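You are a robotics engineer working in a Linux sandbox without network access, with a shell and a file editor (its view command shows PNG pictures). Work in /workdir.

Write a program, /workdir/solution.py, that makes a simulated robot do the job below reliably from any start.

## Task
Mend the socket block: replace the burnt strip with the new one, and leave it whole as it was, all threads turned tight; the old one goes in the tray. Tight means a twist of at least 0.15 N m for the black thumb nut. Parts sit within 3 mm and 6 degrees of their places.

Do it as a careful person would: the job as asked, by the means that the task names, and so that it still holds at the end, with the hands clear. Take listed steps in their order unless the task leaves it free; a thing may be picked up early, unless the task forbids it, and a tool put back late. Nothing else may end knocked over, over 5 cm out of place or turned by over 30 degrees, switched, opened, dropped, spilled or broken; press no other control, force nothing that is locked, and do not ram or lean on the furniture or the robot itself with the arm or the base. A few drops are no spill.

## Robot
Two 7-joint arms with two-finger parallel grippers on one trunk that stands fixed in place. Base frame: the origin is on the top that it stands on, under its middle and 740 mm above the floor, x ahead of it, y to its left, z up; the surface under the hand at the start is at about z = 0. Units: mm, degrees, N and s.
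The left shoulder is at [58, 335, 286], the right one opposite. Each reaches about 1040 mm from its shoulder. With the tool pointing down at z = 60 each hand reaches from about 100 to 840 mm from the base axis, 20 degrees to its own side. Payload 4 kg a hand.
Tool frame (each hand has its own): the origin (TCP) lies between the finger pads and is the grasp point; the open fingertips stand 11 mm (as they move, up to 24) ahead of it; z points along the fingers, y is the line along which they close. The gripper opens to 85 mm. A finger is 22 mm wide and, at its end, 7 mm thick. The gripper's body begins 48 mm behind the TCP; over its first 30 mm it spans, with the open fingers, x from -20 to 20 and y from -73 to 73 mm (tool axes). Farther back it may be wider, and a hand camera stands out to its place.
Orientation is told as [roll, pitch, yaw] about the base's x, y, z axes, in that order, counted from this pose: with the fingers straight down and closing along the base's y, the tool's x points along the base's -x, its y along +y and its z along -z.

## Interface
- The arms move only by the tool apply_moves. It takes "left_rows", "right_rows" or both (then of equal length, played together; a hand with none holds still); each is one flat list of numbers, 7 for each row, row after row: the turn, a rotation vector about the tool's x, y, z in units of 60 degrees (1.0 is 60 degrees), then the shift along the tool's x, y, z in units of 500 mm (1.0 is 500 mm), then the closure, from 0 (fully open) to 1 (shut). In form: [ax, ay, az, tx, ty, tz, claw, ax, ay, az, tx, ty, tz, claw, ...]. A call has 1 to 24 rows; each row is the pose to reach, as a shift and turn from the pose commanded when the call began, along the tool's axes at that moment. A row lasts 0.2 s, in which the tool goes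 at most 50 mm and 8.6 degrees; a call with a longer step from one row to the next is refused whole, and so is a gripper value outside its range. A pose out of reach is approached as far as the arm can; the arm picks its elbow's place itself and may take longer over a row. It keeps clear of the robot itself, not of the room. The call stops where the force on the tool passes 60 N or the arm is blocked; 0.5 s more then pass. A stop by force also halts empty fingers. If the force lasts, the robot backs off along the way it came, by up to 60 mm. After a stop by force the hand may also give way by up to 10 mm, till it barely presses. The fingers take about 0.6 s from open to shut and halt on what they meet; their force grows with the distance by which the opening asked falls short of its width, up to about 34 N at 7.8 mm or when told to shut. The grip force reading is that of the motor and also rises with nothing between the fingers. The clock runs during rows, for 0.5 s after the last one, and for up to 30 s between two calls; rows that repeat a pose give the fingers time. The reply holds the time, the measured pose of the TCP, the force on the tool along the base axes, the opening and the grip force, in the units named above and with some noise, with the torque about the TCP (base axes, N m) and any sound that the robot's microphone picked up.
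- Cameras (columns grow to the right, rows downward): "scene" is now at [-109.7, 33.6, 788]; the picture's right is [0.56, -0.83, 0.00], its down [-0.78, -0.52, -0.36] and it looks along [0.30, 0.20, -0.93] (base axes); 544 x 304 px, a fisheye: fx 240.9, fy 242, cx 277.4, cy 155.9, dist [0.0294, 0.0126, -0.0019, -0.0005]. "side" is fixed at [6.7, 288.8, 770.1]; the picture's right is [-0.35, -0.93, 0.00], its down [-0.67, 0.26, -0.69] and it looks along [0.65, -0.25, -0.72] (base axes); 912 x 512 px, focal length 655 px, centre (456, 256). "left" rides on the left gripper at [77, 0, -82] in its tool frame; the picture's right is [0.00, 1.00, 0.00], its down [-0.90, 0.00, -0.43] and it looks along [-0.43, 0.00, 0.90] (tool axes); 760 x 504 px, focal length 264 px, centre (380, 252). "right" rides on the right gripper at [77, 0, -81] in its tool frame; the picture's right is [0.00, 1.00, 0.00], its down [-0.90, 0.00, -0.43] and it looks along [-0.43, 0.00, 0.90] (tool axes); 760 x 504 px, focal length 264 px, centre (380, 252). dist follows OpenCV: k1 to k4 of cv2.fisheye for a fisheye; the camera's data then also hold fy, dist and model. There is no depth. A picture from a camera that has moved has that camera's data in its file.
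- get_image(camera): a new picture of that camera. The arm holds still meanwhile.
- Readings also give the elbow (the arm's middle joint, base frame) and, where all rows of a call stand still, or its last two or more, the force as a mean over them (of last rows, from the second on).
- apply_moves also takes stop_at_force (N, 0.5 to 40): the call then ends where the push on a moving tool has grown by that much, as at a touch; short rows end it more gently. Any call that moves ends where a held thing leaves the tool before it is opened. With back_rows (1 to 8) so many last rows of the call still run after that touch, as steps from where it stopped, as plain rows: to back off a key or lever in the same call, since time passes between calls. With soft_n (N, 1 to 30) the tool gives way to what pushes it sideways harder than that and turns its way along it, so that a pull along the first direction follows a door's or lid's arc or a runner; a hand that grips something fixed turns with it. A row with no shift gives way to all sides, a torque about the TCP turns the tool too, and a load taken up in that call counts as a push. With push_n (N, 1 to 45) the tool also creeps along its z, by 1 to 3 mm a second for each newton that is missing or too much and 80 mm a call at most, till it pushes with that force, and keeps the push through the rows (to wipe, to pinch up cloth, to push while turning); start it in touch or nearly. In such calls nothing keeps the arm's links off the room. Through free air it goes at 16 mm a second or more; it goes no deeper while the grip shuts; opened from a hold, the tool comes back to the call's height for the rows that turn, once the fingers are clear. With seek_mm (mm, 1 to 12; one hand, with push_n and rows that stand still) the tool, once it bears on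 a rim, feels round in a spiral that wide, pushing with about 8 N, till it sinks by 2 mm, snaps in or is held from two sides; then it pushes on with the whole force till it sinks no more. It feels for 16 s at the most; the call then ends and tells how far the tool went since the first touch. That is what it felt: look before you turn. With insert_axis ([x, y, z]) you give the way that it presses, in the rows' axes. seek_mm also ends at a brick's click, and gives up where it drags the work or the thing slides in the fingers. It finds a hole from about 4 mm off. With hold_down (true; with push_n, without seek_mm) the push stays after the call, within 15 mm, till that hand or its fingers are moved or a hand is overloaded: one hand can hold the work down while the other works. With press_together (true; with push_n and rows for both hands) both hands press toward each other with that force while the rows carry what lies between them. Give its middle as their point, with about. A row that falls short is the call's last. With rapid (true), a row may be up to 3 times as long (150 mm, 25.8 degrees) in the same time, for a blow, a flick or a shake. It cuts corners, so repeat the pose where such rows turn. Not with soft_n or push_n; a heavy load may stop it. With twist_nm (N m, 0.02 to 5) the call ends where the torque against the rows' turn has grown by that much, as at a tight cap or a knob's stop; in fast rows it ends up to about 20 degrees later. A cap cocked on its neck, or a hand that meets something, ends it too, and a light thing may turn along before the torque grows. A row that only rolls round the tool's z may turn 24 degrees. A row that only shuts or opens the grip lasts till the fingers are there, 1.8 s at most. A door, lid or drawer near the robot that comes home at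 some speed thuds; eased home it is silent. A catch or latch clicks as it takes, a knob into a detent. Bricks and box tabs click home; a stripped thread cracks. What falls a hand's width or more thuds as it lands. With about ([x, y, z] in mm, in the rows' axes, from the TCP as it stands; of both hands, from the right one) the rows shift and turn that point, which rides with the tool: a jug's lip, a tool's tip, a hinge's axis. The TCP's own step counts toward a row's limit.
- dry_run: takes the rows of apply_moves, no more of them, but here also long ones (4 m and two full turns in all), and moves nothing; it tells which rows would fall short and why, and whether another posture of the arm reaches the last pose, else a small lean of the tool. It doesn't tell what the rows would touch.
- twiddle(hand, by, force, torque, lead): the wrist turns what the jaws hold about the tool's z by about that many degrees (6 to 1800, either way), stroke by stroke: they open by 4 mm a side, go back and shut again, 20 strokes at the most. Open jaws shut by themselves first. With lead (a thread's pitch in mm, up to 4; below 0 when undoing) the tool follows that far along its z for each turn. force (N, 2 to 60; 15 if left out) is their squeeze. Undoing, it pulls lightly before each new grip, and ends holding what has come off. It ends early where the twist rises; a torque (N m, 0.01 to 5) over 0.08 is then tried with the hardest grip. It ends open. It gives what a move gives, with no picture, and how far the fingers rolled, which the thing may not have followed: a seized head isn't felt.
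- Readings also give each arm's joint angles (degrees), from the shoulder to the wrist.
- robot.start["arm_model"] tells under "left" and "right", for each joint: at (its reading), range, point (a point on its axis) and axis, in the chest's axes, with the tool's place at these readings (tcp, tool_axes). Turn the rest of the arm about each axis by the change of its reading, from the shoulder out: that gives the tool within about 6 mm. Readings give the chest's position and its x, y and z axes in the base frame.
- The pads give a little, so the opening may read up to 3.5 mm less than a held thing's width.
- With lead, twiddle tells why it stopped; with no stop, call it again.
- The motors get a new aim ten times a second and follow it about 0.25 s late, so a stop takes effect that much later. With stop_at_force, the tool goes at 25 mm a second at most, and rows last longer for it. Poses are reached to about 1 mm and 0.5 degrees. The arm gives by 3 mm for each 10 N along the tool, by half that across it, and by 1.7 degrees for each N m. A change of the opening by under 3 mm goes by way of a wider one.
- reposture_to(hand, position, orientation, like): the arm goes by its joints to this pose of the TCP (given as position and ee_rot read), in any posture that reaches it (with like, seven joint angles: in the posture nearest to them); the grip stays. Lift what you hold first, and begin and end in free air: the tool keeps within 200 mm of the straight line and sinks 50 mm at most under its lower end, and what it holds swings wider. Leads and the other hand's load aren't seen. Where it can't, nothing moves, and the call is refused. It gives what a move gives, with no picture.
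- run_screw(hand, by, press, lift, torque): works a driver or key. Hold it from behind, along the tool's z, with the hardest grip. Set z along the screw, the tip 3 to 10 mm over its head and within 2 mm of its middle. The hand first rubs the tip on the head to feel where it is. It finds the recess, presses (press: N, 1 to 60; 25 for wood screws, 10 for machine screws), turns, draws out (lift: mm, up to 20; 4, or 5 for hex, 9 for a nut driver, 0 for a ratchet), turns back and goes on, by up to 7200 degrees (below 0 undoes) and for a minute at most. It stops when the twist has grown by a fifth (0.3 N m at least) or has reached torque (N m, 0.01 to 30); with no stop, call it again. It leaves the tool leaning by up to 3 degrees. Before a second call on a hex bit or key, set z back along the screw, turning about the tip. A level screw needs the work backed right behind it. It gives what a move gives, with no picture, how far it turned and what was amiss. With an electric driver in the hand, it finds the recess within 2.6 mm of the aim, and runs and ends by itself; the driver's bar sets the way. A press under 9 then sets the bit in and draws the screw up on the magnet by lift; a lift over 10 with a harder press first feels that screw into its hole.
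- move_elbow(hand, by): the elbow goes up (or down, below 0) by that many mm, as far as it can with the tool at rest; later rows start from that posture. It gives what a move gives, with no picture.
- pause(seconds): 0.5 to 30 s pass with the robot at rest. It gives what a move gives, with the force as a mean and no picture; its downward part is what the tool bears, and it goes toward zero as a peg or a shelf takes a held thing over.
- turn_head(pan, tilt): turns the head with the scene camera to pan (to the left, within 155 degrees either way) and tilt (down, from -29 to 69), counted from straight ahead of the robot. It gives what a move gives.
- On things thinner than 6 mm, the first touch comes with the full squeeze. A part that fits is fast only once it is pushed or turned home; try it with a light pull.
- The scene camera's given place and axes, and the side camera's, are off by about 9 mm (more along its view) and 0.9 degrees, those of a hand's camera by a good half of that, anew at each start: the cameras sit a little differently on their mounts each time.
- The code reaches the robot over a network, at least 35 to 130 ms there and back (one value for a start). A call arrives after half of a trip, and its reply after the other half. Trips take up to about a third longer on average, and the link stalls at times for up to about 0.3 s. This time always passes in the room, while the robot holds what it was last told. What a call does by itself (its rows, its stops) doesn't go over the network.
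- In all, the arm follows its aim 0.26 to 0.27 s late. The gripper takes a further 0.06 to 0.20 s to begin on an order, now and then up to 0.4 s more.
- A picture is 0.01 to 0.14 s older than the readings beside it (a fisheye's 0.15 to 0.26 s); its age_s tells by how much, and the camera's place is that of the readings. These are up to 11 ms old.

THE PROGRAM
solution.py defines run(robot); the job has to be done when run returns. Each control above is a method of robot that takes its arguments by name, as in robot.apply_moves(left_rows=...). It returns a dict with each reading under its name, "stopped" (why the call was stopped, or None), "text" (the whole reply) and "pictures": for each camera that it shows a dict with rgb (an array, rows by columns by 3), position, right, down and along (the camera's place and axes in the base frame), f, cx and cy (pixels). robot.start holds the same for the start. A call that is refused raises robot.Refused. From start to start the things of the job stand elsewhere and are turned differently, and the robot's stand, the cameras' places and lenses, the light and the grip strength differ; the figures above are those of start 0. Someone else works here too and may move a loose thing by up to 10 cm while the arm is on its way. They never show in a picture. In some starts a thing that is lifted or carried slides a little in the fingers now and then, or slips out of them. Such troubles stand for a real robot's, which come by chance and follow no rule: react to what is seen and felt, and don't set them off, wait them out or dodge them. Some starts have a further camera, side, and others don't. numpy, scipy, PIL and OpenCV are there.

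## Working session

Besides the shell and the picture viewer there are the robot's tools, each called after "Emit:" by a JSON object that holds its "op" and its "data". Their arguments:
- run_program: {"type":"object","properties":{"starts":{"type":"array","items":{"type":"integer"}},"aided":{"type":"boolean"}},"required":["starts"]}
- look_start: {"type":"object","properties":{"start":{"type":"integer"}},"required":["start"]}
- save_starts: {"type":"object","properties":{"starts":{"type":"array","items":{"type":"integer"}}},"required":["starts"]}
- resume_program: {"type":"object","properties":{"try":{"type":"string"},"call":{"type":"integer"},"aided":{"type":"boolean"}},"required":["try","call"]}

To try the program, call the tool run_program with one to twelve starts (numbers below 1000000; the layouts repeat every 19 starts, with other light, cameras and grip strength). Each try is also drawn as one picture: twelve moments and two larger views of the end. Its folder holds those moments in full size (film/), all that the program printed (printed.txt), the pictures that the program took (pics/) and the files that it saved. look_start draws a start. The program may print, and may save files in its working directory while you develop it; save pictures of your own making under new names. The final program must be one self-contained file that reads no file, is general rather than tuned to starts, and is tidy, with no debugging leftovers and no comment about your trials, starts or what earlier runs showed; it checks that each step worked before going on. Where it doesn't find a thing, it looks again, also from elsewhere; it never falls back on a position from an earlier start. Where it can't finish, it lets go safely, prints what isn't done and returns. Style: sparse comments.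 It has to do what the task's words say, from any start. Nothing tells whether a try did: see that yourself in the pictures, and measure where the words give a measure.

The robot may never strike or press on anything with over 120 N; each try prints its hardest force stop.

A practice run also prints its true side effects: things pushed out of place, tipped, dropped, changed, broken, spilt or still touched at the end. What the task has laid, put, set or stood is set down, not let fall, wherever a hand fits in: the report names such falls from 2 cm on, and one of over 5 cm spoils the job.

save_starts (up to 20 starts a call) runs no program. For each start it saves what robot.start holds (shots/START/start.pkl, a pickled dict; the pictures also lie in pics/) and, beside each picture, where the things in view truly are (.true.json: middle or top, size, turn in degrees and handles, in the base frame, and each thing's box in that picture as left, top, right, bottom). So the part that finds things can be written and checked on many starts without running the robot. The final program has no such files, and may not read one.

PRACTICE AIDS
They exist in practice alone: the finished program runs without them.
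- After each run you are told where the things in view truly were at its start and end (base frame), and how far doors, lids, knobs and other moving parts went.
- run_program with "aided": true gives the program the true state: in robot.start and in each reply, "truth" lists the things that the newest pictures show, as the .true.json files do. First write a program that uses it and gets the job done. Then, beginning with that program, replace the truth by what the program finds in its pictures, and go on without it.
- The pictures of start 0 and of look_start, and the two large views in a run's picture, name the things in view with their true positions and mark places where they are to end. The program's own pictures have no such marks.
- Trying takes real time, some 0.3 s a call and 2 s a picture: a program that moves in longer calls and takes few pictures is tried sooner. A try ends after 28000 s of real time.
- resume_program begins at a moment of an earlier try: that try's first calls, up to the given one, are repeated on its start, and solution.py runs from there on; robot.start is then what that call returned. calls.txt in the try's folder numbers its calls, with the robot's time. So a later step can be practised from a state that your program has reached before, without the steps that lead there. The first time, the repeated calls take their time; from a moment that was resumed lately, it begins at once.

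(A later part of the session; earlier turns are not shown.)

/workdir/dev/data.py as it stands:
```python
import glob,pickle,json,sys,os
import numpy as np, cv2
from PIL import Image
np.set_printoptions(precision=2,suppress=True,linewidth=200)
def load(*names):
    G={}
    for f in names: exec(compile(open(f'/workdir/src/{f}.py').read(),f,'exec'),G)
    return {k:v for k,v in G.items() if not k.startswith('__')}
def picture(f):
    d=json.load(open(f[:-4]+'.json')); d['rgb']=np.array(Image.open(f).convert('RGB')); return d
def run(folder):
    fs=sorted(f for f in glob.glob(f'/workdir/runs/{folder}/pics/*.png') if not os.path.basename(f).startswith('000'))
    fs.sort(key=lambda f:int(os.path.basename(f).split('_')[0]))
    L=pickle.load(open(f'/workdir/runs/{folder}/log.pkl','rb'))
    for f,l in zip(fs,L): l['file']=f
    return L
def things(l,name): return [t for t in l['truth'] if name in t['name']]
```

```bash
cd /workdir; grep -v -E "twist|  located|====" runs/014_start40/printed.txt | cut -c1-150 | head -90; for s in 41 53 56; do echo == $s; grep -E "Setback|seat|hold|seek|touch|mount|leaflet|fetch" runs/014_start$s/printed.txt | cut -c1-100 | sed -E 's/changed.*//' ; done
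```

```text
24   mount [-4.7 -0.  -9.3] [0.2 0.2 0. ]
24   block [449.5 477.5   0.5] 44.68
38   study tray True [-282. -140.   10.] -0.00 tilt 0.0 err [ 0.1 -0.5  0.5] yaw -0.3 truetilt 0
49   study new strip True [218.5 -83.2  10. ] 21.80 tilt 0.0 err [ 0.3 -0.2  0. ] yaw -0.5 truetilt 0
49   leaflet (array([  32.1, -358.5,    0. ]), np.float64(-4.8), 'tilt 0.0')
51   spots [130. 120.   0.] [-90. 200.   0.] [ 70. 130.   0.] [  0. 130.   0.] [-70. 130.   0.] [100. 220.   0.]
54   block [449.7 477.1   0.5] 44.70
165   hold thumb nut err [0.1 0.2 0.6] yaw 6.9 truetilt 0 changed [0. 0. 0.] [0. 0. 0.]
170   touch 0.13
179   block [450.3 476.2   0.5] 44.60
284   hold thumb nut err [1.4 0.1 0.4] yaw 6.8 truetilt 0 changed [0. 0. 0.] [0. 0. 0.]
288   touch 0.13
293   block [450.  477.6   0.5] 44.64
306   hold cover err [ 2.  -0.4  0.8] yaw -0.4 truetilt 0 changed [0. 0. 0.] [0. 0. 0.]
311   touch -0.20
316   block [450.  477.5   0.5] 44.68
340   heard pop ['remove_outlet']
343   hold outlet err [0.9 0.2 1.2] yaw -0.4 truetilt 0 changed [0. 0. 0.] [0. 0. 0.]
347   touch 0.40
357   heard pop ['grip', 'close_on', 'take']
361   hold outlet err [ 1.3 -0.2  0.9] yaw -0.2 truetilt 0 changed [0. 0. 0.] [0. 0. 0.]
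365   touch 0.60
388   heard pop ['remove_outlet']
391   hold outlet err [0.  0.1 1. ] yaw 0.4 truetilt 0 changed [0. 0. 0.] [0. 0. 0.]
395   touch 0.60
411   block [450.3 479.    0.5] 44.56
Setback: the fingers met something on their way down.
430   block [450.4 479.    0.5] 44.56
434   study burnt strip True [ 0.4 14.4 21.9] 0.00 tilt 0.2 err [ 0.8 -0.1  3.9] yaw -0.4 truetilt 0
447   hold burnt strip err [ 1.8 -0.3  4.5] yaw -0.3 truetilt 0 changed [0. 0. 0.] [0. 0. 0.]
451   touch 4.00
457   study burnt strip True [-284.5 -141.2   14.5] -0.40 tilt 0.7 err [ 0.5 -0.8  0.5] yaw 0.2 truetilt 0
461   block [450.4 479.    0.5] 44.56
477   hold new strip err [0.8 0.5 1.3] yaw -0.1 truetilt 0 changed [0. 0. 0.] [0. 0. 0.]
487   seat [0.2 0.2 1.4]
493   study new strip True [ 0.3 14.  19. ] -0.30 tilt 0.5 err [ 0.6 -0.4  1.1] yaw -0.7 truetilt 0
495   block [450.5 479.    0.5] 44.57
506   hold outlet err [1.7 0.  0.7] yaw -0.6 truetilt 0 changed [0. 0. 0.] [0. 0. 0.]
512   heard snap ['lower_into_place', 'lower', 'fit']
512   seat [ 0.   0.1 -0.4]
517   study outlet True [69.9 -0.2 34.3] -0.10 tilt 0.1 err [ 0.3 -0.4  0.9] yaw -0.5 truetilt 0
519   block [450.4 478.7   0.5] 44.59
530   hold outlet err [ 0.9 -0.   1.3] yaw -0.4 truetilt 0 changed [0. 0. 0.] [0. 0. 0.]
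536   heard snap ['lower_into_place', 'lower', 'fit']
536   seat [-0.5 -0.  -0.6]
542   study outlet True [ 0.4 -0.5 34.2] -0.20 tilt 0.1 err [ 1.2 -0.3  0.7] yaw -0.6 truetilt 0
544   block [450.6 478.9   0.5] 44.54
556   hold outlet err [ 1.7 -0.2  1.1] yaw 0.4 truetilt 0 changed [0. 0. 0.] [0. 0. 0.]
564   heard snap ['lower_into_place', 'lower', 'fit']
564   seat [-0.1 -0.2 -0.7]
570   study outlet True [-70.4  -0.5  32.8] -0.40 tilt 0.1 err [ 0.6 -0.4 -0.6] yaw 0.1 truetilt 0
571   block [450.6 479.3   0.5] 44.60
585   hold cover err [1.9 0.2 0.4] yaw -0.4 truetilt 0 changed [0. 0. 0.] [0. 0. 0.]
591   heard pop ['lower_into_place', 'lower', 'fit']
591   seat [ 0.5 -0.   0.1]
597   study cover True [-0.1 -0.2 19.7] -0.10 tilt 0.3 err [ 0.6 -0.4  2.2] yaw -0.5 truetilt 0
598   block [450.3 478.9   0.5] 44.55
612   hold thumb nut err [ 1.4 -0.1  1. ] yaw -2.1 truetilt 1 changed [0. 0. 0.] [0. 0. 0.]
618   seat [ 0.  -0.7 -0.2]
947   study thumb nut True [-131.6   -0.1   40.3] 3.20 tilt 0.0 err [ 0.1 -0.8 -0.7] yaw -7.3 truetilt 0
948   block [450.2 478.9   0.5] 44.05
961   hold thumb nut err [ 1.6 -0.5  0.4] yaw 0.4 truetilt 0 changed [0. 0. 0.] [0. 0. 0.]
984   seek None [541.9, 571.4, 74.0] ['the left tool went since the first touch: [-1.0, 1.0, -0.4]']
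984   seat [-0.7  2.7 -0.5]
Setback: apply_moves was refused: row 1 steps farther than a row can; nothing moved.
990   block [449.6 478.4   0.5] 44.68
993   study thumb nut True [131.    1.   46.6] -49.40 tilt 0.0 err [ 0.2  0.1 -0.4] yaw 3.3 truetilt 0
Setback: apply_moves was refused: row 1 steps farther than a row can; nothing moved.
1011   block [450.  478.5   0.5] 44.47
1014   study thumb nut True [130.6   0.8  46.2] -171.80 tilt 0.0 err [ 0.1 -0.7 -0.8] yaw 0.6 truetilt 0
Setback: apply_moves was refused: row 1 steps farther than a row can; nothing moved.
1035   block [450.6 478.1   0.5] 44.36
1042   study thumb nut True [130.7   0.9  46.3] -167.50 tilt 0.0 err [ 0.4 -0.2 -0.7] yaw 4.9 truetilt 0
1103   hold thumb nut err [2.3 0.4 1.1] yaw 6.5 truetilt 0 changed [0. 0. 0.] [0. 0. 0.]
1111   seat [ 0.7  0.8 -0.4]
1463   study thumb nut True [131.5  -0.4  40.3] 0.50 tilt 0.0 err [-0.2 -0.1 -0.6] yaw 2.8 truetilt 0
The socket block is mended and the burnt strip is in the tray.
== 41
24   mount [-5.4 -5.  -6.5] [-0.2  0.2 -0.1]
65   leaflet (array([ -12.7, -346.1,    0. ]), np.float64(6.9), 'tilt 0.0')
71   fetch left [828.9 -75.6  40.8] -61.42 lean 45.00 34.00 to [600.4 -59.4  35.8]
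91   hold new strip err [-1.   1.7 -1.3] yaw -0.3 truetilt 1 
93   touch -0.48
234   hold thumb nut err [-1.   2.2 -0.3] yaw 7.1 truetilt 0 
239   touch 0.33
356   hold thumb nut err [-0.4  1.1 -0.5] yaw 7.0 truetilt 1 
361   touch 0.13
383   hold cover err [-1.2  2.  -1. ] yaw 0.0 truetilt 0 
388   touch -0.30
420   hold outlet err [-1.6  1.9  0.1] yaw 0.4 truetilt 0 
424   touch 0.50
440   hold outlet err [-2.4  1.4  0. ] yaw -0.2 truetilt 0 
444   touch 0.60
472   hold outlet err [-1.6  2.2  0. ] yaw 0.2 truetilt 0 
476   touch 0.50
Setback: the fingers met something on their way down.
525   hold burnt strip err [-1.2  1.5  1.7] yaw -0.0 truetilt 2 
528   touch 4.50
556   hold new strip err [-1.1  1.7 -1.4] yaw -0.0 truetilt 0 
561   seat [ 0.6 -0.2 -0.2]
585   hold outlet err [-1.6  1.7 -0.5] yaw 0.7 truetilt 0 
596   seat [-0.1 -0.2 -0.4]
619   hold outlet err [-2.5  2.2 -1.5] yaw 0.1 truetilt 1 
624   seat [ 0.  -0.8 -0.7]
644   hold outlet err [-1.5  2.  -0.8] yaw 0.6 truetilt 1 
654   seat [-0.4 -0.7 -0.4]
677   hold cover err [-1.9  1.4 -1. ] yaw -0.4 truetilt 0 
688   seat [-0.  -0.2 -0.3]
710   hold thumb nut err [-0.7  1.9 -1.1] yaw 1.0 truetilt 0 
717   seek stopped in row 3 (left hand): it sank and bears again, or is held from two sides; the com
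717   seat [-0.1 -0.6 -0.1]
994   hold thumb nut err [-0.9  2.2 -1.1] yaw 5.9 truetilt 1 
1007   seek stopped in row 3 (left hand): it sank and bears again, or is held from two sides; the co
1007   seat [-0.8  1.9 -0.9]
Setback: apply_moves was refused: row 1 steps farther than a row can; nothing moved.
1093   hold thumb nut err [-1.4  1.6 -1.5] yaw -5.0 truetilt 0 
1101   seat [-1.   0.  -0.6]
== 53
24   mount [-1.1 -2.4 -9.6] [-0.4 -0.4 -0.1]
58   leaflet (array([  18.7, -364.4,    0. ]), np.float64(6.5), 'tilt 0.0')
71   fetch right [ 993.  -149.8   33. ] 8.45 lean 53.00 67.56 to [681.3 -40.1  37.3]
95   hold new strip err [1.9 1.8 3.1] yaw -0.3 truetilt 3 
98   touch 4.06
Setback: there is no way to carry the thumb nut.
448   hold thumb nut err [ 1.2 -0.5  0.4] yaw -0.8 truetilt 1 
453   touch 0.03
572   hold thumb nut err [ 1.1 -0.6  0.1] yaw 5.1 truetilt 0 
577   touch -0.07
600   hold cover err [ 1.3 -0.   0.1] yaw -0.0 truetilt 0 
605   touch 0.20
637   hold outlet err [ 0.7 -0.5  0.2] yaw 0.5 truetilt 0 
641   touch 0.40
655   hold outlet err [-0.1 -0.4  0.5] yaw -0.2 truetilt 0 
659   touch 0.50
687   hold outlet err [-0.1 -0.6  0.5] yaw -0.1 truetilt 0 
691   touch 0.50
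721   hold burnt strip err [ 0.7 -0.7  0.1] yaw -0.3 truetilt 0 
725   touch 0.00
748   hold new strip err [ 1.6 -0.6 -0.7] yaw -0.1 truetilt 0 
757   seat [ 0.8 -0.   0. ]
778   hold outlet err [ 1.9 -0.4 -0.3] yaw 0.5 truetilt 0 
784   seat [ 0.1 -0.5 -0.4]
806   hold outlet err [ 0.9 -0.1 -0.1] yaw 0.4 truetilt 0 
814   seat [-0.1 -0.  -0.7]
834   hold outlet err [ 0.9 -0.6 -0.6] yaw -0.4 truetilt 0 
840   seat [-0.1 -0.6 -0.4]
865   hold cover err [ 1.1 -0.5 -0.4] yaw -0.4 truetilt 0 
879   seat [ 0.5 -1.1 -0. ]
899   hold thumb nut err [ 1.2 -0.6 -0.3] yaw 5.9 truetilt 1 
905   seat [-0.7  0.2  0. ]
1136   hold thumb nut err [ 1.4 -0.6 -0.2] yaw 3.6 truetilt 1 
1141   seat [ 0.3  0.7 -0.4]
== 56
21   mount [-0.3  0.3 -6.7] [-0.4  0.1  0.1]
44   leaflet (array([ -70.2, -360.9,    0. ]), np.float64(3.4), 'tilt 0.0')
156   hold thumb nut err [-0.4 -0.8  0.3] yaw 7.3 truetilt 0 
161   touch 0.33
274   hold thumb nut err [-0.6 -0.3  0.1] yaw 3.3 truetilt 0 
278   touch -0.07
300   hold cover err [-0.4 -0.5  5.2] yaw -0.5 truetilt 0 
305   touch 5.10
338   hold outlet err [-2.  -0.4  0.2] yaw -0.2 truetilt 0 
342   touch 0.50
356   hold outlet err [-2.4 -1.2  0.3] yaw 0.3 truetilt 0 
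361   touch 0.40
388   hold outlet err [-3.  -1.   0.5] yaw 0.1 truetilt 0 
392   touch 0.50
429   hold burnt strip err [-0.6 -1.1 -0.3] yaw 0.0 truetilt 0 
433   touch 0.20
457   hold new strip err [-1.1 -0.2 -0.7] yaw 0.2 truetilt 0 
466   seat [-0.7 -0.6 -0.1]
491   hold outlet err [-0.9 -0.6 -0.2] yaw -0.1 truetilt 0 
498   seat [ 0.2  0.1 -0.5]
519   hold outlet err [-1.  -0.8 -0.6] yaw -0.2 truetilt 0 
527   seat [ 0.3  0.  -0.4]
549   hold outlet err [-0.4 -1.1 -0.8] yaw 0.1 truetilt 0 
555   seat [-0.5 -0.1 -0.4]
577   hold cover err [-0.2 -0.8 -0.4] yaw 0.1 truetilt 0 
588   seat [-0.2 -0.6 -0.4]
610   hold thumb nut err [-0.1 -1.5 -0. ] yaw -3.0 truetilt 1 
622   seat [-0.7  0.2 -0.1]
939   hold thumb nut err [-0.8 -1.1 -0.4] yaw 1.3 truetilt 0 
945   seat [ 0.6  0.1 -0.3]
```

```bash
cd /workdir/runs && grep -B7 -A2 "heard pop \['lower" 014_start40/trace.txt | cut -c1-230; echo; for s in 40 41; do grep -B5 -m1 "recover" 014_start$s/trace.txt | cut -c1-230; done; echo; grep -A12 "==== remove cover" 014_start56/trace.txt | cut -c1-170; grep " twist<" 014_start40/trace.txt | sed -E 's/.*tq\[(.*)\].*/\1/' | awk '{printf "%s ", $3; if (NR%6==0) printf "| "}' | cut -c1-2200
```

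```text
402 584.6 l carry<fit  p[450.5, 479.5, 92.2] w58.2 f[-0.2, 0.1, -1.0] tq[0.03, -0.02, -0.01]  
403 picture 70 ['check_hold', 'check', 'carry', 'fit']
## 585   hold cover err [1.9 0.2 0.4] yaw -0.4 truetilt 0 changed [0. 0. 0.] [0. 0. 0.]
404 585.5 l settle<lower_into_place<lower  p[450.7, 479.7, 92.8] w58.2 f[-0.5, 0.1, -2.0] tq[0.0, 0.01, 0.0]  
405 587.5 l lower_into_place<lower<fit {'stop_at_force': 5} p[450.8, 479.4, 65.9] w58.2 f[-0.4, 0.3, -0.6] tq[0.02, 0.01, 0.0]  
406 588.2 l settle<lower_into_place<lower  p[450.8, 479.4, 66.2] w58.2 f[-0.8, 0.6, -1.0] tq[-0.01, 0.01, -0.01]  
407 591.3 l lower_into_place<lower<fit {'stop_at_force': 5} p[451.0, 479.7, 47.8] w58.2 f[0.1, -0.9, -0.6] tq[0.02, -0.01, 0.02] stopped in row 12 (left hand): the force on the tool changed by as much as was asked; the commanded p
## 591   heard pop ['lower_into_place', 'lower', 'fit']
## 591   seat [ 0.5 -0.   0.1]
408 592.3 l grip<let_go<fit  p[451.1, 479.8, 47.8] w78.3 f[-0.09, 0.23, -0.04] tq[0.04, 0.02, 0.0]  

239 417.6 l settle<reach_for<take  p[416.5, 465.6, 67.9] w22.5 f[-0.5, -0.7, -0.4] tq[0.02, 0.02, -0.02]  
240 418.4 l settle<reach_for<take  p[414.5, 464.9, 68.6] w22.5 f[-0.4, 0.9, -0.1] tq[0.0, 0.0, 0.03]  
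241 picture 33 ['reach_for', 'take', 'discard_strip']
   confirm burnt strip ['confirmed', 'reach_for', 'take'] ways[0, 1, 5] moved [ 0.1 -0.8  0. ] sure 0.95
242 420.2 l reach_for<take<discard_strip {'stop_at_force': 8} p[415.6, 464.2, 51.2] w22.5 f[-0.9, 0.0, 1.1] tq[-0.01, 0.0, 0.01] stopped in row 4 (left hand): the force on the tool changed by as much as was asked; the commanded po
243 421.2 l grip<recover  p[414.8, 463.8, 51.2] w32.4 f[-0.37, 0.0, 0.03] tq[0.02, 0.01, 0.0]  
259 495.2 l settle<reach_for<take  p[520.7, 85.6, 69.2] w21.7 f[0.6, -0.3, -0.5] tq[0.01, 0.03, 0.0]  
260 496.1 l settle<reach_for<take  p[520.2, 85.8, 67.3] w21.7 f[0.4, -0.8, 0.3] tq[0.01, 0.02, -0.01]  
261 picture 38 ['reach_for', 'take', 'discard_strip']
   confirm burnt strip ['confirmed', 'reach_for', 'take'] ways[0, 1, 5] moved [0.2 0.  0. ] sure 0.97
262 498.0 l reach_for<take<discard_strip {'stop_at_force': 8} p[520.2, 84.0, 51.2] w21.7 f[-0.3, 0.2, 1.2] tq[-0.02, -0.03, 0.01] stopped in row 4 (left hand): the force on the tool changed by as much as was asked; the commanded p
263 499.0 l grip<recover  p[520.3, 84.2, 51.2] w31.7 f[0.24, 1.17, 0.38] tq[0.01, -0.04, 0.0]  

## 281 ==== remove cover cpu 18
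136 281.9 l grip<view<check_block  p[377.1, 292.9, 83.7] w85.4 f[-0.02, -0.05, -0.05] tq[0.02, -0.03, -0.01]  
137 284.1 l travel<view<check_block  p[397.3, 428.9, 156.5] w85.4 f[-0.1, 1.2, -0.3] tq[-0.01, -0.02, 0.02]  
138 picture 18 ['view', 'check_block', 'remove']
   confirm socket block ['find', 'check_block', 'remove'] ways[0, 1, 5] moved [ 0.5 -0.8  0. ] sure 0.94
## 284   block [413.8 440.1  -0. ] 45.09
139 285.2 l travel<view<look_at  p[396.6, 427.8, 179.5] w85.4 f[0.3, 0.0, 0.5] tq[-0.01, 0.05, 0.0]  
140 picture 19 ['view', 'look_at', 'locate', 'remove']
   confirm cover ['confirmed', 'locate', 'remove'] ways[0, 1, 5] moved [-0.2  0.2  0. ] sure 0.96
## 285   located cover [ 0.   0.3 18. ] -0.00 tilt 0.0 err [-0.8 -0.2 -0. ] yaw 0.0 truetilt 0
141 287.1 l travel<reach_for<take  p[412.8, 443.9, 90.6] w78.6 f[0.2, -0.7, -0.1] tq[-0.01, -0.02, 0.01]  
142 288.0 l settle<reach_for<take  p[411.3, 442.1, 64.8] w78.6 f[0.5, -0.7, -0.5] tq[-0.02, 0.02, -0.01]  
143 288.8 l settle<reach_for<take  p[415.1, 441.1, 63.6] w78.6 f[-0.5, -0.7, 0.5] tq[0.0, 0.01, 0.01]  
0.02 0.05 -0.01 -0.02 0.03 -0.01 | 0.09 0.06 0.08 0.09 0.08 0.05 | 0.11 0.03 0.08 0.08 0.05 0.08 | 0.07 0.14 0.07 0.06 0.04 0.09 | 0.07 0.14 0.05 0.07 0.05 0.06 | 0.03 0.05 0.04 0.02 -0.05 -0.06 | 0.09 0.03 0.12 0.08 0.11 0.04 | 0.01 0.03 0.16 0.18 -0.08 0.16 | 0.13 0.04 -0.03 0.14 -0.03 0.17 | 0.32 0.04 0.31 -0.02 -0.01 0.08 | 0.38 0.33 0.13 0.19 0.29 0.11 | 0.02 0.02 0.0 -0.01 0.02 -0.02 | 0.14 0.31 0.02 0.21 0.13 0.21 | 0.22 0.31 0.18 0.29 0.04 0.06 | 0.28 0.18 0.23 0.22 0.29 0.11 | 0.35 0.12 0.1 0.26 0.03 0.16 | 0.13 0.22 0.2 0.06 0.13 0.16 | 0.26 0.27 0.08 0.22 0.07 0.17 | 0.1 0.15 0.13 0.06 0.0 -0.06 | 0.11 0.0 0.01 0.03 -0.01 0.08 | 0.15 -0.07 0.09 -0.04 0.01 -0.03 | -0.01 0.0 0.02 0.0 0.0 -0.01 | 0.16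 0.02 0.01 0.03 -0.06 0.02 | 0.16 0.11 0.02 -0.01 -0.05 -0.04 | 0.1 0.04 0.07 0.07 0.12 0.02 | 0.31 0.15 0.4 0.29 0.11 0.25 | -0.01 0.03 0.02 0.01 0.0 0.02 | 0.12 0.05 0.06 0.07 0.03 0.02 | 0.11 0.06 0.06 0.08 0.07 0.06 | 0.1 0.07 0.07 0.08 0.03 0.08 | 0.1 0.04 0.09 0.09 0.06 0.09 | 0.04 0.09 0.05 0.05 0.08 0.03 | 0.16 0.13 0.07 0.06 0.08 -0.01 | 0.16 0.12 0.14 0.11 0.06 0.08 | 0.16 0.1 0.12 0.12 0.08 0.1 | 0.3 0.21 0.14 0.1 0.18 0.11 | 0.29 0.22 0.16 0.13 0.12 0.17 | 0.35 0.24 0.15 0.19 0.22 0.18 | 0.01 0.0 0.0 -0.01 0.0 -0.02 | -0.01 -0.03 -0.01 -0.09 -0.07 -0.09 | 0.04 0.09 0.05 0.09 -0.08 0.06 | 0.33 0.19 0.22 0.15 0.14 0.1 | 0.26 0.37 0.14 0.15 0.19 0.22 | 0.29 0.26 0.2 0.1 0.27 0.07 | 0.28 0.19 0.15 0.15 0.23 0.18 | 0.16 0.23 0.11 0.13 0.11 0.16 | 0.15 0.1 0.1 0.11 0.1 0.08 | 0.13 0.15 0.11 0.06 0.05 0.04 | 0.06 0.03 0.04 0.07 0.07 0.0 | -0.02 -0.01 0.01 0.01 0.01 -0.02 | 0.11 0.05 0.0 -0.06 0.02 -0.04 | 0.1 -0.01 -0.04 -0.02 -0.09 -0.07 | 0.26 0.26 0.02 0.09 0.15 0.2 | 0.36 0.33 0.25 0.29 0.17 0.15 | 
```

```bash
cd /workdir/dev && python3 - <<'EOF'
from data import *
for s in ('014_start40','014_start41'):
    L=run(s); print(s,len(L),[(i,l['tag']) for i,l in enumerate(L) if 'discard' in l['tag']])
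    print([os.path.basename(l['file']) for l in L if 'discard' in l['tag']])
EOF
```

```text
014_start40 95 [(30, 'view look_at locate discard_strip'), (31, 'view check_block discard_strip'), (32, 'view look_at locate discard_strip'), (33, 'reach_for take discard_strip'), (34, 'view look_at locate discard_strip'), (35, 'view check_block discard_strip'), (36, 'view look_at study locate discard_strip'), (37, 'view look_at study locate discard_strip'), (38, 'reach_for take discard_strip'), (39, 'check_hold check carry set_down discard_strip'), (40, 'view look_at study locate discard_strip'), (41, 'view look_at study locate discard_strip'), (42, 'view look_at locate discard_strip')]
['269_left.png', '271_left.png', '274_left.png', '281_left.png', '288_left.png', '290_left.png', '292_left.png', '295_left.png', '298_left.png', '305_left.png', '312_left.png', '315_left.png', '317_left.png']
014_start41 94 [(35, 'view look_at locate discard_strip'), (36, 'view check_block discard_strip'), (37, 'view look_at locate discard_strip'), (38, 'reach_for take discard_strip'), (39, 'view look_at locate discard_strip'), (40, 'view check_block discard_strip'), (41, 'view look_at study locate discard_strip'), (42, 'view look_at study locate discard_strip'), (43, 'reach_for take discard_strip'), (44, 'check_hold check carry set_down discard_strip'), (45, 'view look_at study locate discard_strip'), (46, 'view look_at study locate discard_strip'), (47, 'view look_at locate discard_strip')]
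['292_left.png', '294_left.png', '296_left.png', '300_left.png', '307_left.png', '310_left.png', '312_left.png', '314_left.png', '317_left.png', '324_left.png', '331_left.png', '333_left.png', '336_left.png']
```

```bash
cd /workdir && wc -l src/* && cat src/a_core.py
```

```text
  345 src/a_core.py
   76 src/b_parts.py
  278 src/c_sight.py
   40 src/c_truth.py
  880 src/d_job.py
   79 src/z_dev.py
 1698 total
"""Mends the socket block: swaps its burnt strip for the new one and closes it up again.

Lengths are in mm, angles in degrees. A part's frame has its origin under its middle and x along it.
"""
from contextlib import suppress
from itertools import product

import cv2
import numpy as np
from scipy.optimize import least_squares
from scipy.spatial import ConvexHull
from scipy.spatial.transform import Rotation
from scipy.special import expit

AHEAD, ACROSS, UP = np.eye(3)
LEVEL = np.diag([-1., 1., -1.])


class Setback(Exception):
    """A step did not work, but may be tried again."""


class Blind(Setback):
    """The camera can't get a view of a place."""


class Stuck(Exception):
    """The job cannot go on."""


# ---------------------------------------------------------------- geometry

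def spin(vector):
    return Rotation.from_rotvec(vector, degrees=True).as_matrix()


def rotvec(R):
    return Rotation.from_matrix(R).as_rotvec(degrees=True)


def norm(vector):
    return np.linalg.norm(vector, axis=-1)


def wrap(angle, period=360):
    return (angle + period / 2) % period - period / 2


def bearing(vector):
    return np.degrees(np.arctan2(vector[1], vector[0]))


def angle_about(axis, a, b):
    return np.degrees(np.arctan2(np.cross(a, b) @ axis, a @ b - (a @ axis) * (b @ axis)))


class Pose:
    def __init__(self, p, R=np.eye(3)):
        self.p, self.R = np.array(p, float), R

    def __matmul__(self, other):
        return Pose(self.at(other.p), self.R @ other.R)

    def at(self, points):
        return np.asarray(points, float) @ self.R.T + self.p

    def local(self, points):
        return (np.asarray(points, float) - self.p) @ self.R

    def inverse(self):
        return Pose(-self.p @ self.R, self.R.T)

    def moved(self, shift):
        return Pose(self.p + shift, self.R)

    def turned(self, angle, about=None):
        about, R = self.p if about is None else about, spin(UP * angle)
        return Pose(about + R @ (self.p - about), R @ self.R)

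    @property
    def heading(self):
        return bearing(self.R[:, 1]) - 90

    @property
    def tilt(self):
        return np.degrees(np.arccos(np.clip(self.R[2, 2], -1, 1)))


def flat(point, heading=0.):
    return Pose(point, spin(UP * heading))


def tool(heading, lean=0., roll=0.):
    """Fingers down and leaning out toward the heading; without roll the camera is on top."""
    return spin(UP * heading) @ spin(-ACROSS * lean) @ np.diag([1., -1., -1.]) @ spin(UP * roll)


def facing(pose):
    """The heading of a tool pose."""
    return bearing(pose.R[:, 1]) + 90


def between(a, b, step=40., angle=8.):
    turn = rotvec(b.R @ a.R.T)
    n = max(1, int(np.ceil(max(norm(b.p - a.p) / step, norm(turn) / angle))))
    return [Pose(a.p + (b.p - a.p) * k / n, spin(turn * k / n) @ a.R) for k in range(1, n + 1)]


def box(length, width, top, bottom=0.):
    return np.array(list(product((-length / 2, length / 2), (-width / 2, width / 2), (bottom, top))))


def rounded(length, width, radius, top, bottom=0., steps=3):
    """The corners of a box whose upright edges are rounded."""
    arc = np.radians(np.linspace(0, 90, steps))
    quarter = np.c_[length / 2 - radius * (1 - np.cos(arc)), width / 2 - radius * (1 - np.sin(arc))]
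    return np.array([(x * a, y * b, z) for x, y in quarter for a in (-1, 1) for b in (-1, 1) for z in (bottom, top)])


class Solid:
    """A convex obstacle. Moving things are lists of balls: x, y, z, radius."""

    def __init__(self, corners, margin=1.5):
        self.planes, self.margin = ConvexHull(corners).equations, margin

    def gap(self, balls):
        outside = (balls[:, :3] @ self.planes[:, :3].T + self.planes[:, 3]).max(1)
        return (outside - balls[:, 3]).min() - self.margin


def placed(pose, balls):
    return np.hstack([pose.at(balls[:, :3]), balls[:, 3:]])


def apart(a, b):
    return (norm(a[:, None, :3] - b[None, :, :3]) - a[:, None, 3] - b[None, :, 3]).min()


# ---------------------------------------------------------------- the arms

def tip_ahead(width):
    return np.interp(width, (30, 46, 58, 85), (24, 22, 19.6, 11))


def hand_balls(width):
    tip, half = tip_ahead(width), width / 2
    balls = [(0, 0, -100, 40), (0, 0, -140, 46), (77, 0, -95, 28)]
    for side in (-1, 1):
        balls += [(x, side * (half + 3.5), tip - back, 4) for x in (-7, 0, 7) for back in (4, 12, 20, 28, 36)]
        balls += [(x, side * (half + 10), tip - 50, 11) for x in (-5, 5)]
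        balls += [(0, side * (half / 2 + 27), -45, 17), (0, side * (46 + half / 4), -65, 20),
                  (0, side * 35, -90, 26), (55, side * 25, -150, 26)]
    return np.array(balls, float)


def pinch(point, heading, lean, clear, width, roll=0.):
    """The tool pose whose fingertips close over the point and keep that far above it."""
    R = tool(heading, lean, roll)
    rise = clear + 11 * np.sin(np.radians(lean)) + 4 * np.cos(np.radians(lean))
    return Pose(point + UP * rise - R[:, 2] * (tip_ahead(width) - 4), R)


class Chain:
    """The kinematics of one arm."""

    def __init__(self, start, side):
        model = start['arm_model'][side]
        chest = Pose(start['chest position'], np.array(start['chest axes']).T)
        self.at, self.range = np.array(model['at']), np.array(model['range'])
        self.points = chest.at(model['point'])
        self.axes = np.array(model['axis']) @ chest.R.T
        self.axes /= norm(self.axes)[:, None]
        self.tcp = chest @ Pose(model['tcp'], Rotation.from_matrix(np.array(model['tool_axes']).T).as_matrix())
        self.shoulder = self.points[1]
        self.upper, self.fore, self.hand = norm(np.diff([*self.points[[1, 3, 5]], self.tcp.p], axis=0))

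    def forward(self, q):
        turns = spin(self.axes * (q - self.at)[:, None])
        R, shift = np.eye(3), np.zeros(3)
        joints, axes = np.empty((7, 3)), np.empty((7, 3))
        for i in range(7):
            joints[i], axes[i] = R @ self.points[i] + shift, R @ self.axes[i]
            R = R @ turns[i]
            shift = joints[i] - R @ self.points[i]
        return Pose(shift, R) @ self.tcp, joints, axes

    def allowed(self, q):
        return q[3] > 10 and np.all(q > self.range[:, 0] + 4) and np.all(q < self.range[:, 1] - 4)

    def wrist(self, pose):
        return pose.p - pose.R[:, 2] * self.hand - self.shoulder

    def reaches(self, pose):
        return 262 < norm(self.wrist(pose)) < self.upper + self.fore - 4

    def azimuth(self, point):
        return bearing(point - self.shoulder)

    def solve(self, pose, swivel=0.):
        """Joint angles for the pose with the third joint at the swivel, or None."""
        if not self.reaches(pose):
            return None
        wrist, a, b = self.wrist(pose), self.upper, self.fore
        d = norm(wrist)
        q = np.zeros(7)
        q[:4] = (bearing(wrist) * self.axes[0, 2],
                 np.degrees(np.arccos(wrist[2] / d) - np.arccos((a * a + d * d - b * b) / (2 * a * d))),
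                 swivel, np.degrees(np.arccos((d * d - a * a - b * b) / (2 * a * b))))
        for _ in range(12):
            straight, joints, axes = self.forward(q)
            miss = wrist + self.shoulder - joints[5]
            if norm(miss) < .5:
                break
            slope = np.cross(axes[:2], joints[5] - joints[:2]).T
            slope = np.c_[slope, np.cross(axes[3], joints[5] - joints[3])]
            q[[0, 1, 3]] += np.degrees(np.linalg.lstsq(slope, miss, rcond=None)[0]).clip(-20, 20)
        else:
            return None
        found = []
        hinge = np.cross(straight.R[:, 2], pose.R[:, 2]) + 1e-9 * axes[5]
        for sign in (1, -1):
            bent = q.copy()
            bent[4] = angle_about(axes[4], axes[5], sign * hinge)
            bent[5] = sign * angle_about(hinge / norm(hinge), straight.R[:, 2], pose.R[:, 2])
            unrolled, _, last = self.forward(bent)
            bent[6] = angle_about(last[6], unrolled.R[:, 0], pose.R[:, 0])
            if self.allowed(bent):
                found.append(bent)
        return min(found, key=lambda q: abs(q[4]), default=None)

    def trace(self, q, way):
        """The postures that the arm takes along these rows, or None where it can't follow them."""
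        postures = []
        for pose in way:
            before = q
            for _ in range(15):
                now, joints, axes = self.forward(q)
                miss = np.r_[(pose.p - now.p) / 1000, np.radians(rotvec(pose.R @ now.R.T))]
                if np.abs(miss).max() < 2e-4:
                    break
                J = np.vstack([np.cross(axes, now.p - joints).T / 1000, axes.T])
                step = np.degrees(J.T @ np.linalg.solve(J @ J.T + 1e-6 * np.eye(6), miss))
                q = q + step * min(1, 10 / np.abs(step).max())
            else:
                return None
            if not self.allowed(q) or np.abs(q - before).max() > 35:
                return None
            postures.append(q)
        return postures

    def balls(self, q, width):
        pose, joints, _ = self.forward(q)
        links = [np.linspace((*joints[0], 50), (*joints[1], 56), 3),
                 np.linspace((*joints[1], 56), (*joints[3], 60), 10),
                 np.linspace((*joints[3], 60), (*joints[5], 54), 8),
                 np.linspace((*joints[5], 58), (*pose.at([0, 0, -175]), 46), 4)]
        return np.vstack([*links, placed(pose, hand_balls(width))])


class Arm(Chain):
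    def __init__(self, rig, side):
        super().__init__(rig.robot.start, side)
        self.rig, self.side = rig, side
        self.read(rig.robot.start)
        self.aim = self.pose
        self.opening = 0. if self.squeeze > 10 else min(self.width, 85.)

    def read(self, reply):
        def value(name):
            return reply[f'{self.side}_{name}']
        R = Rotation.from_euler('xyz', value('ee_rot'), degrees=True).as_matrix() @ LEVEL
        self.pose, self.q = Pose(value('position'), R), np.array(value('joint angles'))
        self.width, self.squeeze = value('gripper_width'), value('finger_force')
        self.force = np.array(reply.get(f'{self.side}_mean force', value('wrist_force')))
        self.torque = np.array(value('wrist_torque'))

    def play(self, way, **options):
        """Runs the poses as rows. True if the touch or twist that was asked for ended them."""
        for first in range(0, len(way), 24):
            rows = []
            for pose in way[first:first + 24]:
                step = self.aim.inverse() @ pose
                rows += [*rotvec(step.R) / 60, *step.p / 500, 1 - self.opening / 85]
            stopped = self.rig.call('apply_moves', **{f'{self.side}_rows': [float(v) for v in rows]}, **options)
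            self.aim = self.pose if stopped else pose
            if stopped and (not options or any(word in stopped for word in ('limit', 'blocked', 'left the tool'))):
                raise Setback(stopped.split(';')[0])
            if stopped:
                return True
            if norm(self.pose.p - pose.p) > 15 or norm(rotvec(self.pose.R.T @ pose.R)) > 5:
                self.aim = self.pose
                raise Setback(f'the {self.side} arm fell short')
        return False

    def go(self, pose, step=40., rest=0, **options):
        return self.play(between(self.aim, pose, step) + [pose] * rest, **options)

    def shift(self, by, step=40., rest=0, **options):
        return self.go(self.aim.moved(by), step, rest, **options)

    def corrected(self, pose):
        """The aim that brings the tool to this pose if the arm keeps its present offset."""
        return Pose(pose.p + (self.aim.p - self.pose.p).clip(-4, 4), self.aim.R @ self.pose.R.T @ pose.R)

    def settle(self, pose, within=.6, step=20.):
        self.go(pose, step)
        for _ in range(4):
            if norm(self.pose.p - pose.p) < within:
                break
            self.go(self.corrected(pose))

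    def grip(self, opening):
        self.opening = opening
        self.play([self.aim])

    def swing(self, q):
        pose = self.forward(q)[0]
        orientation = Rotation.from_matrix(pose.R @ LEVEL).as_euler('xyz', degrees=True)
        stopped = self.rig.call('reposture_to', hand=self.side, position=pose.p.tolist(),
                                orientation=orientation.tolist(), like=q.tolist())
        self.aim = pose
        if stopped or norm(self.pose.p - pose.p) > 15:
            self.aim = self.pose
            raise Setback(stopped or f'the {self.side} arm fell short')


class Rig:
    def __init__(self, robot):
        self.robot, self.heard = robot, ''
        self.arms = [Arm(self, side) for side in ('left', 'right')]

    def call(self, name, **arguments):
        try:
            reply = getattr(self.robot, name)(**arguments)
        except self.robot.Refused as refusal:
            raise Setback(f'{name} was refused: {refusal}')
        for arm in self.arms:
            arm.read(reply)
        self.heard += str(reply.get('heard', ''))
        return reply['stopped']

    def other(self, arm):
        return self.arms[arm is self.arms[0]]
```

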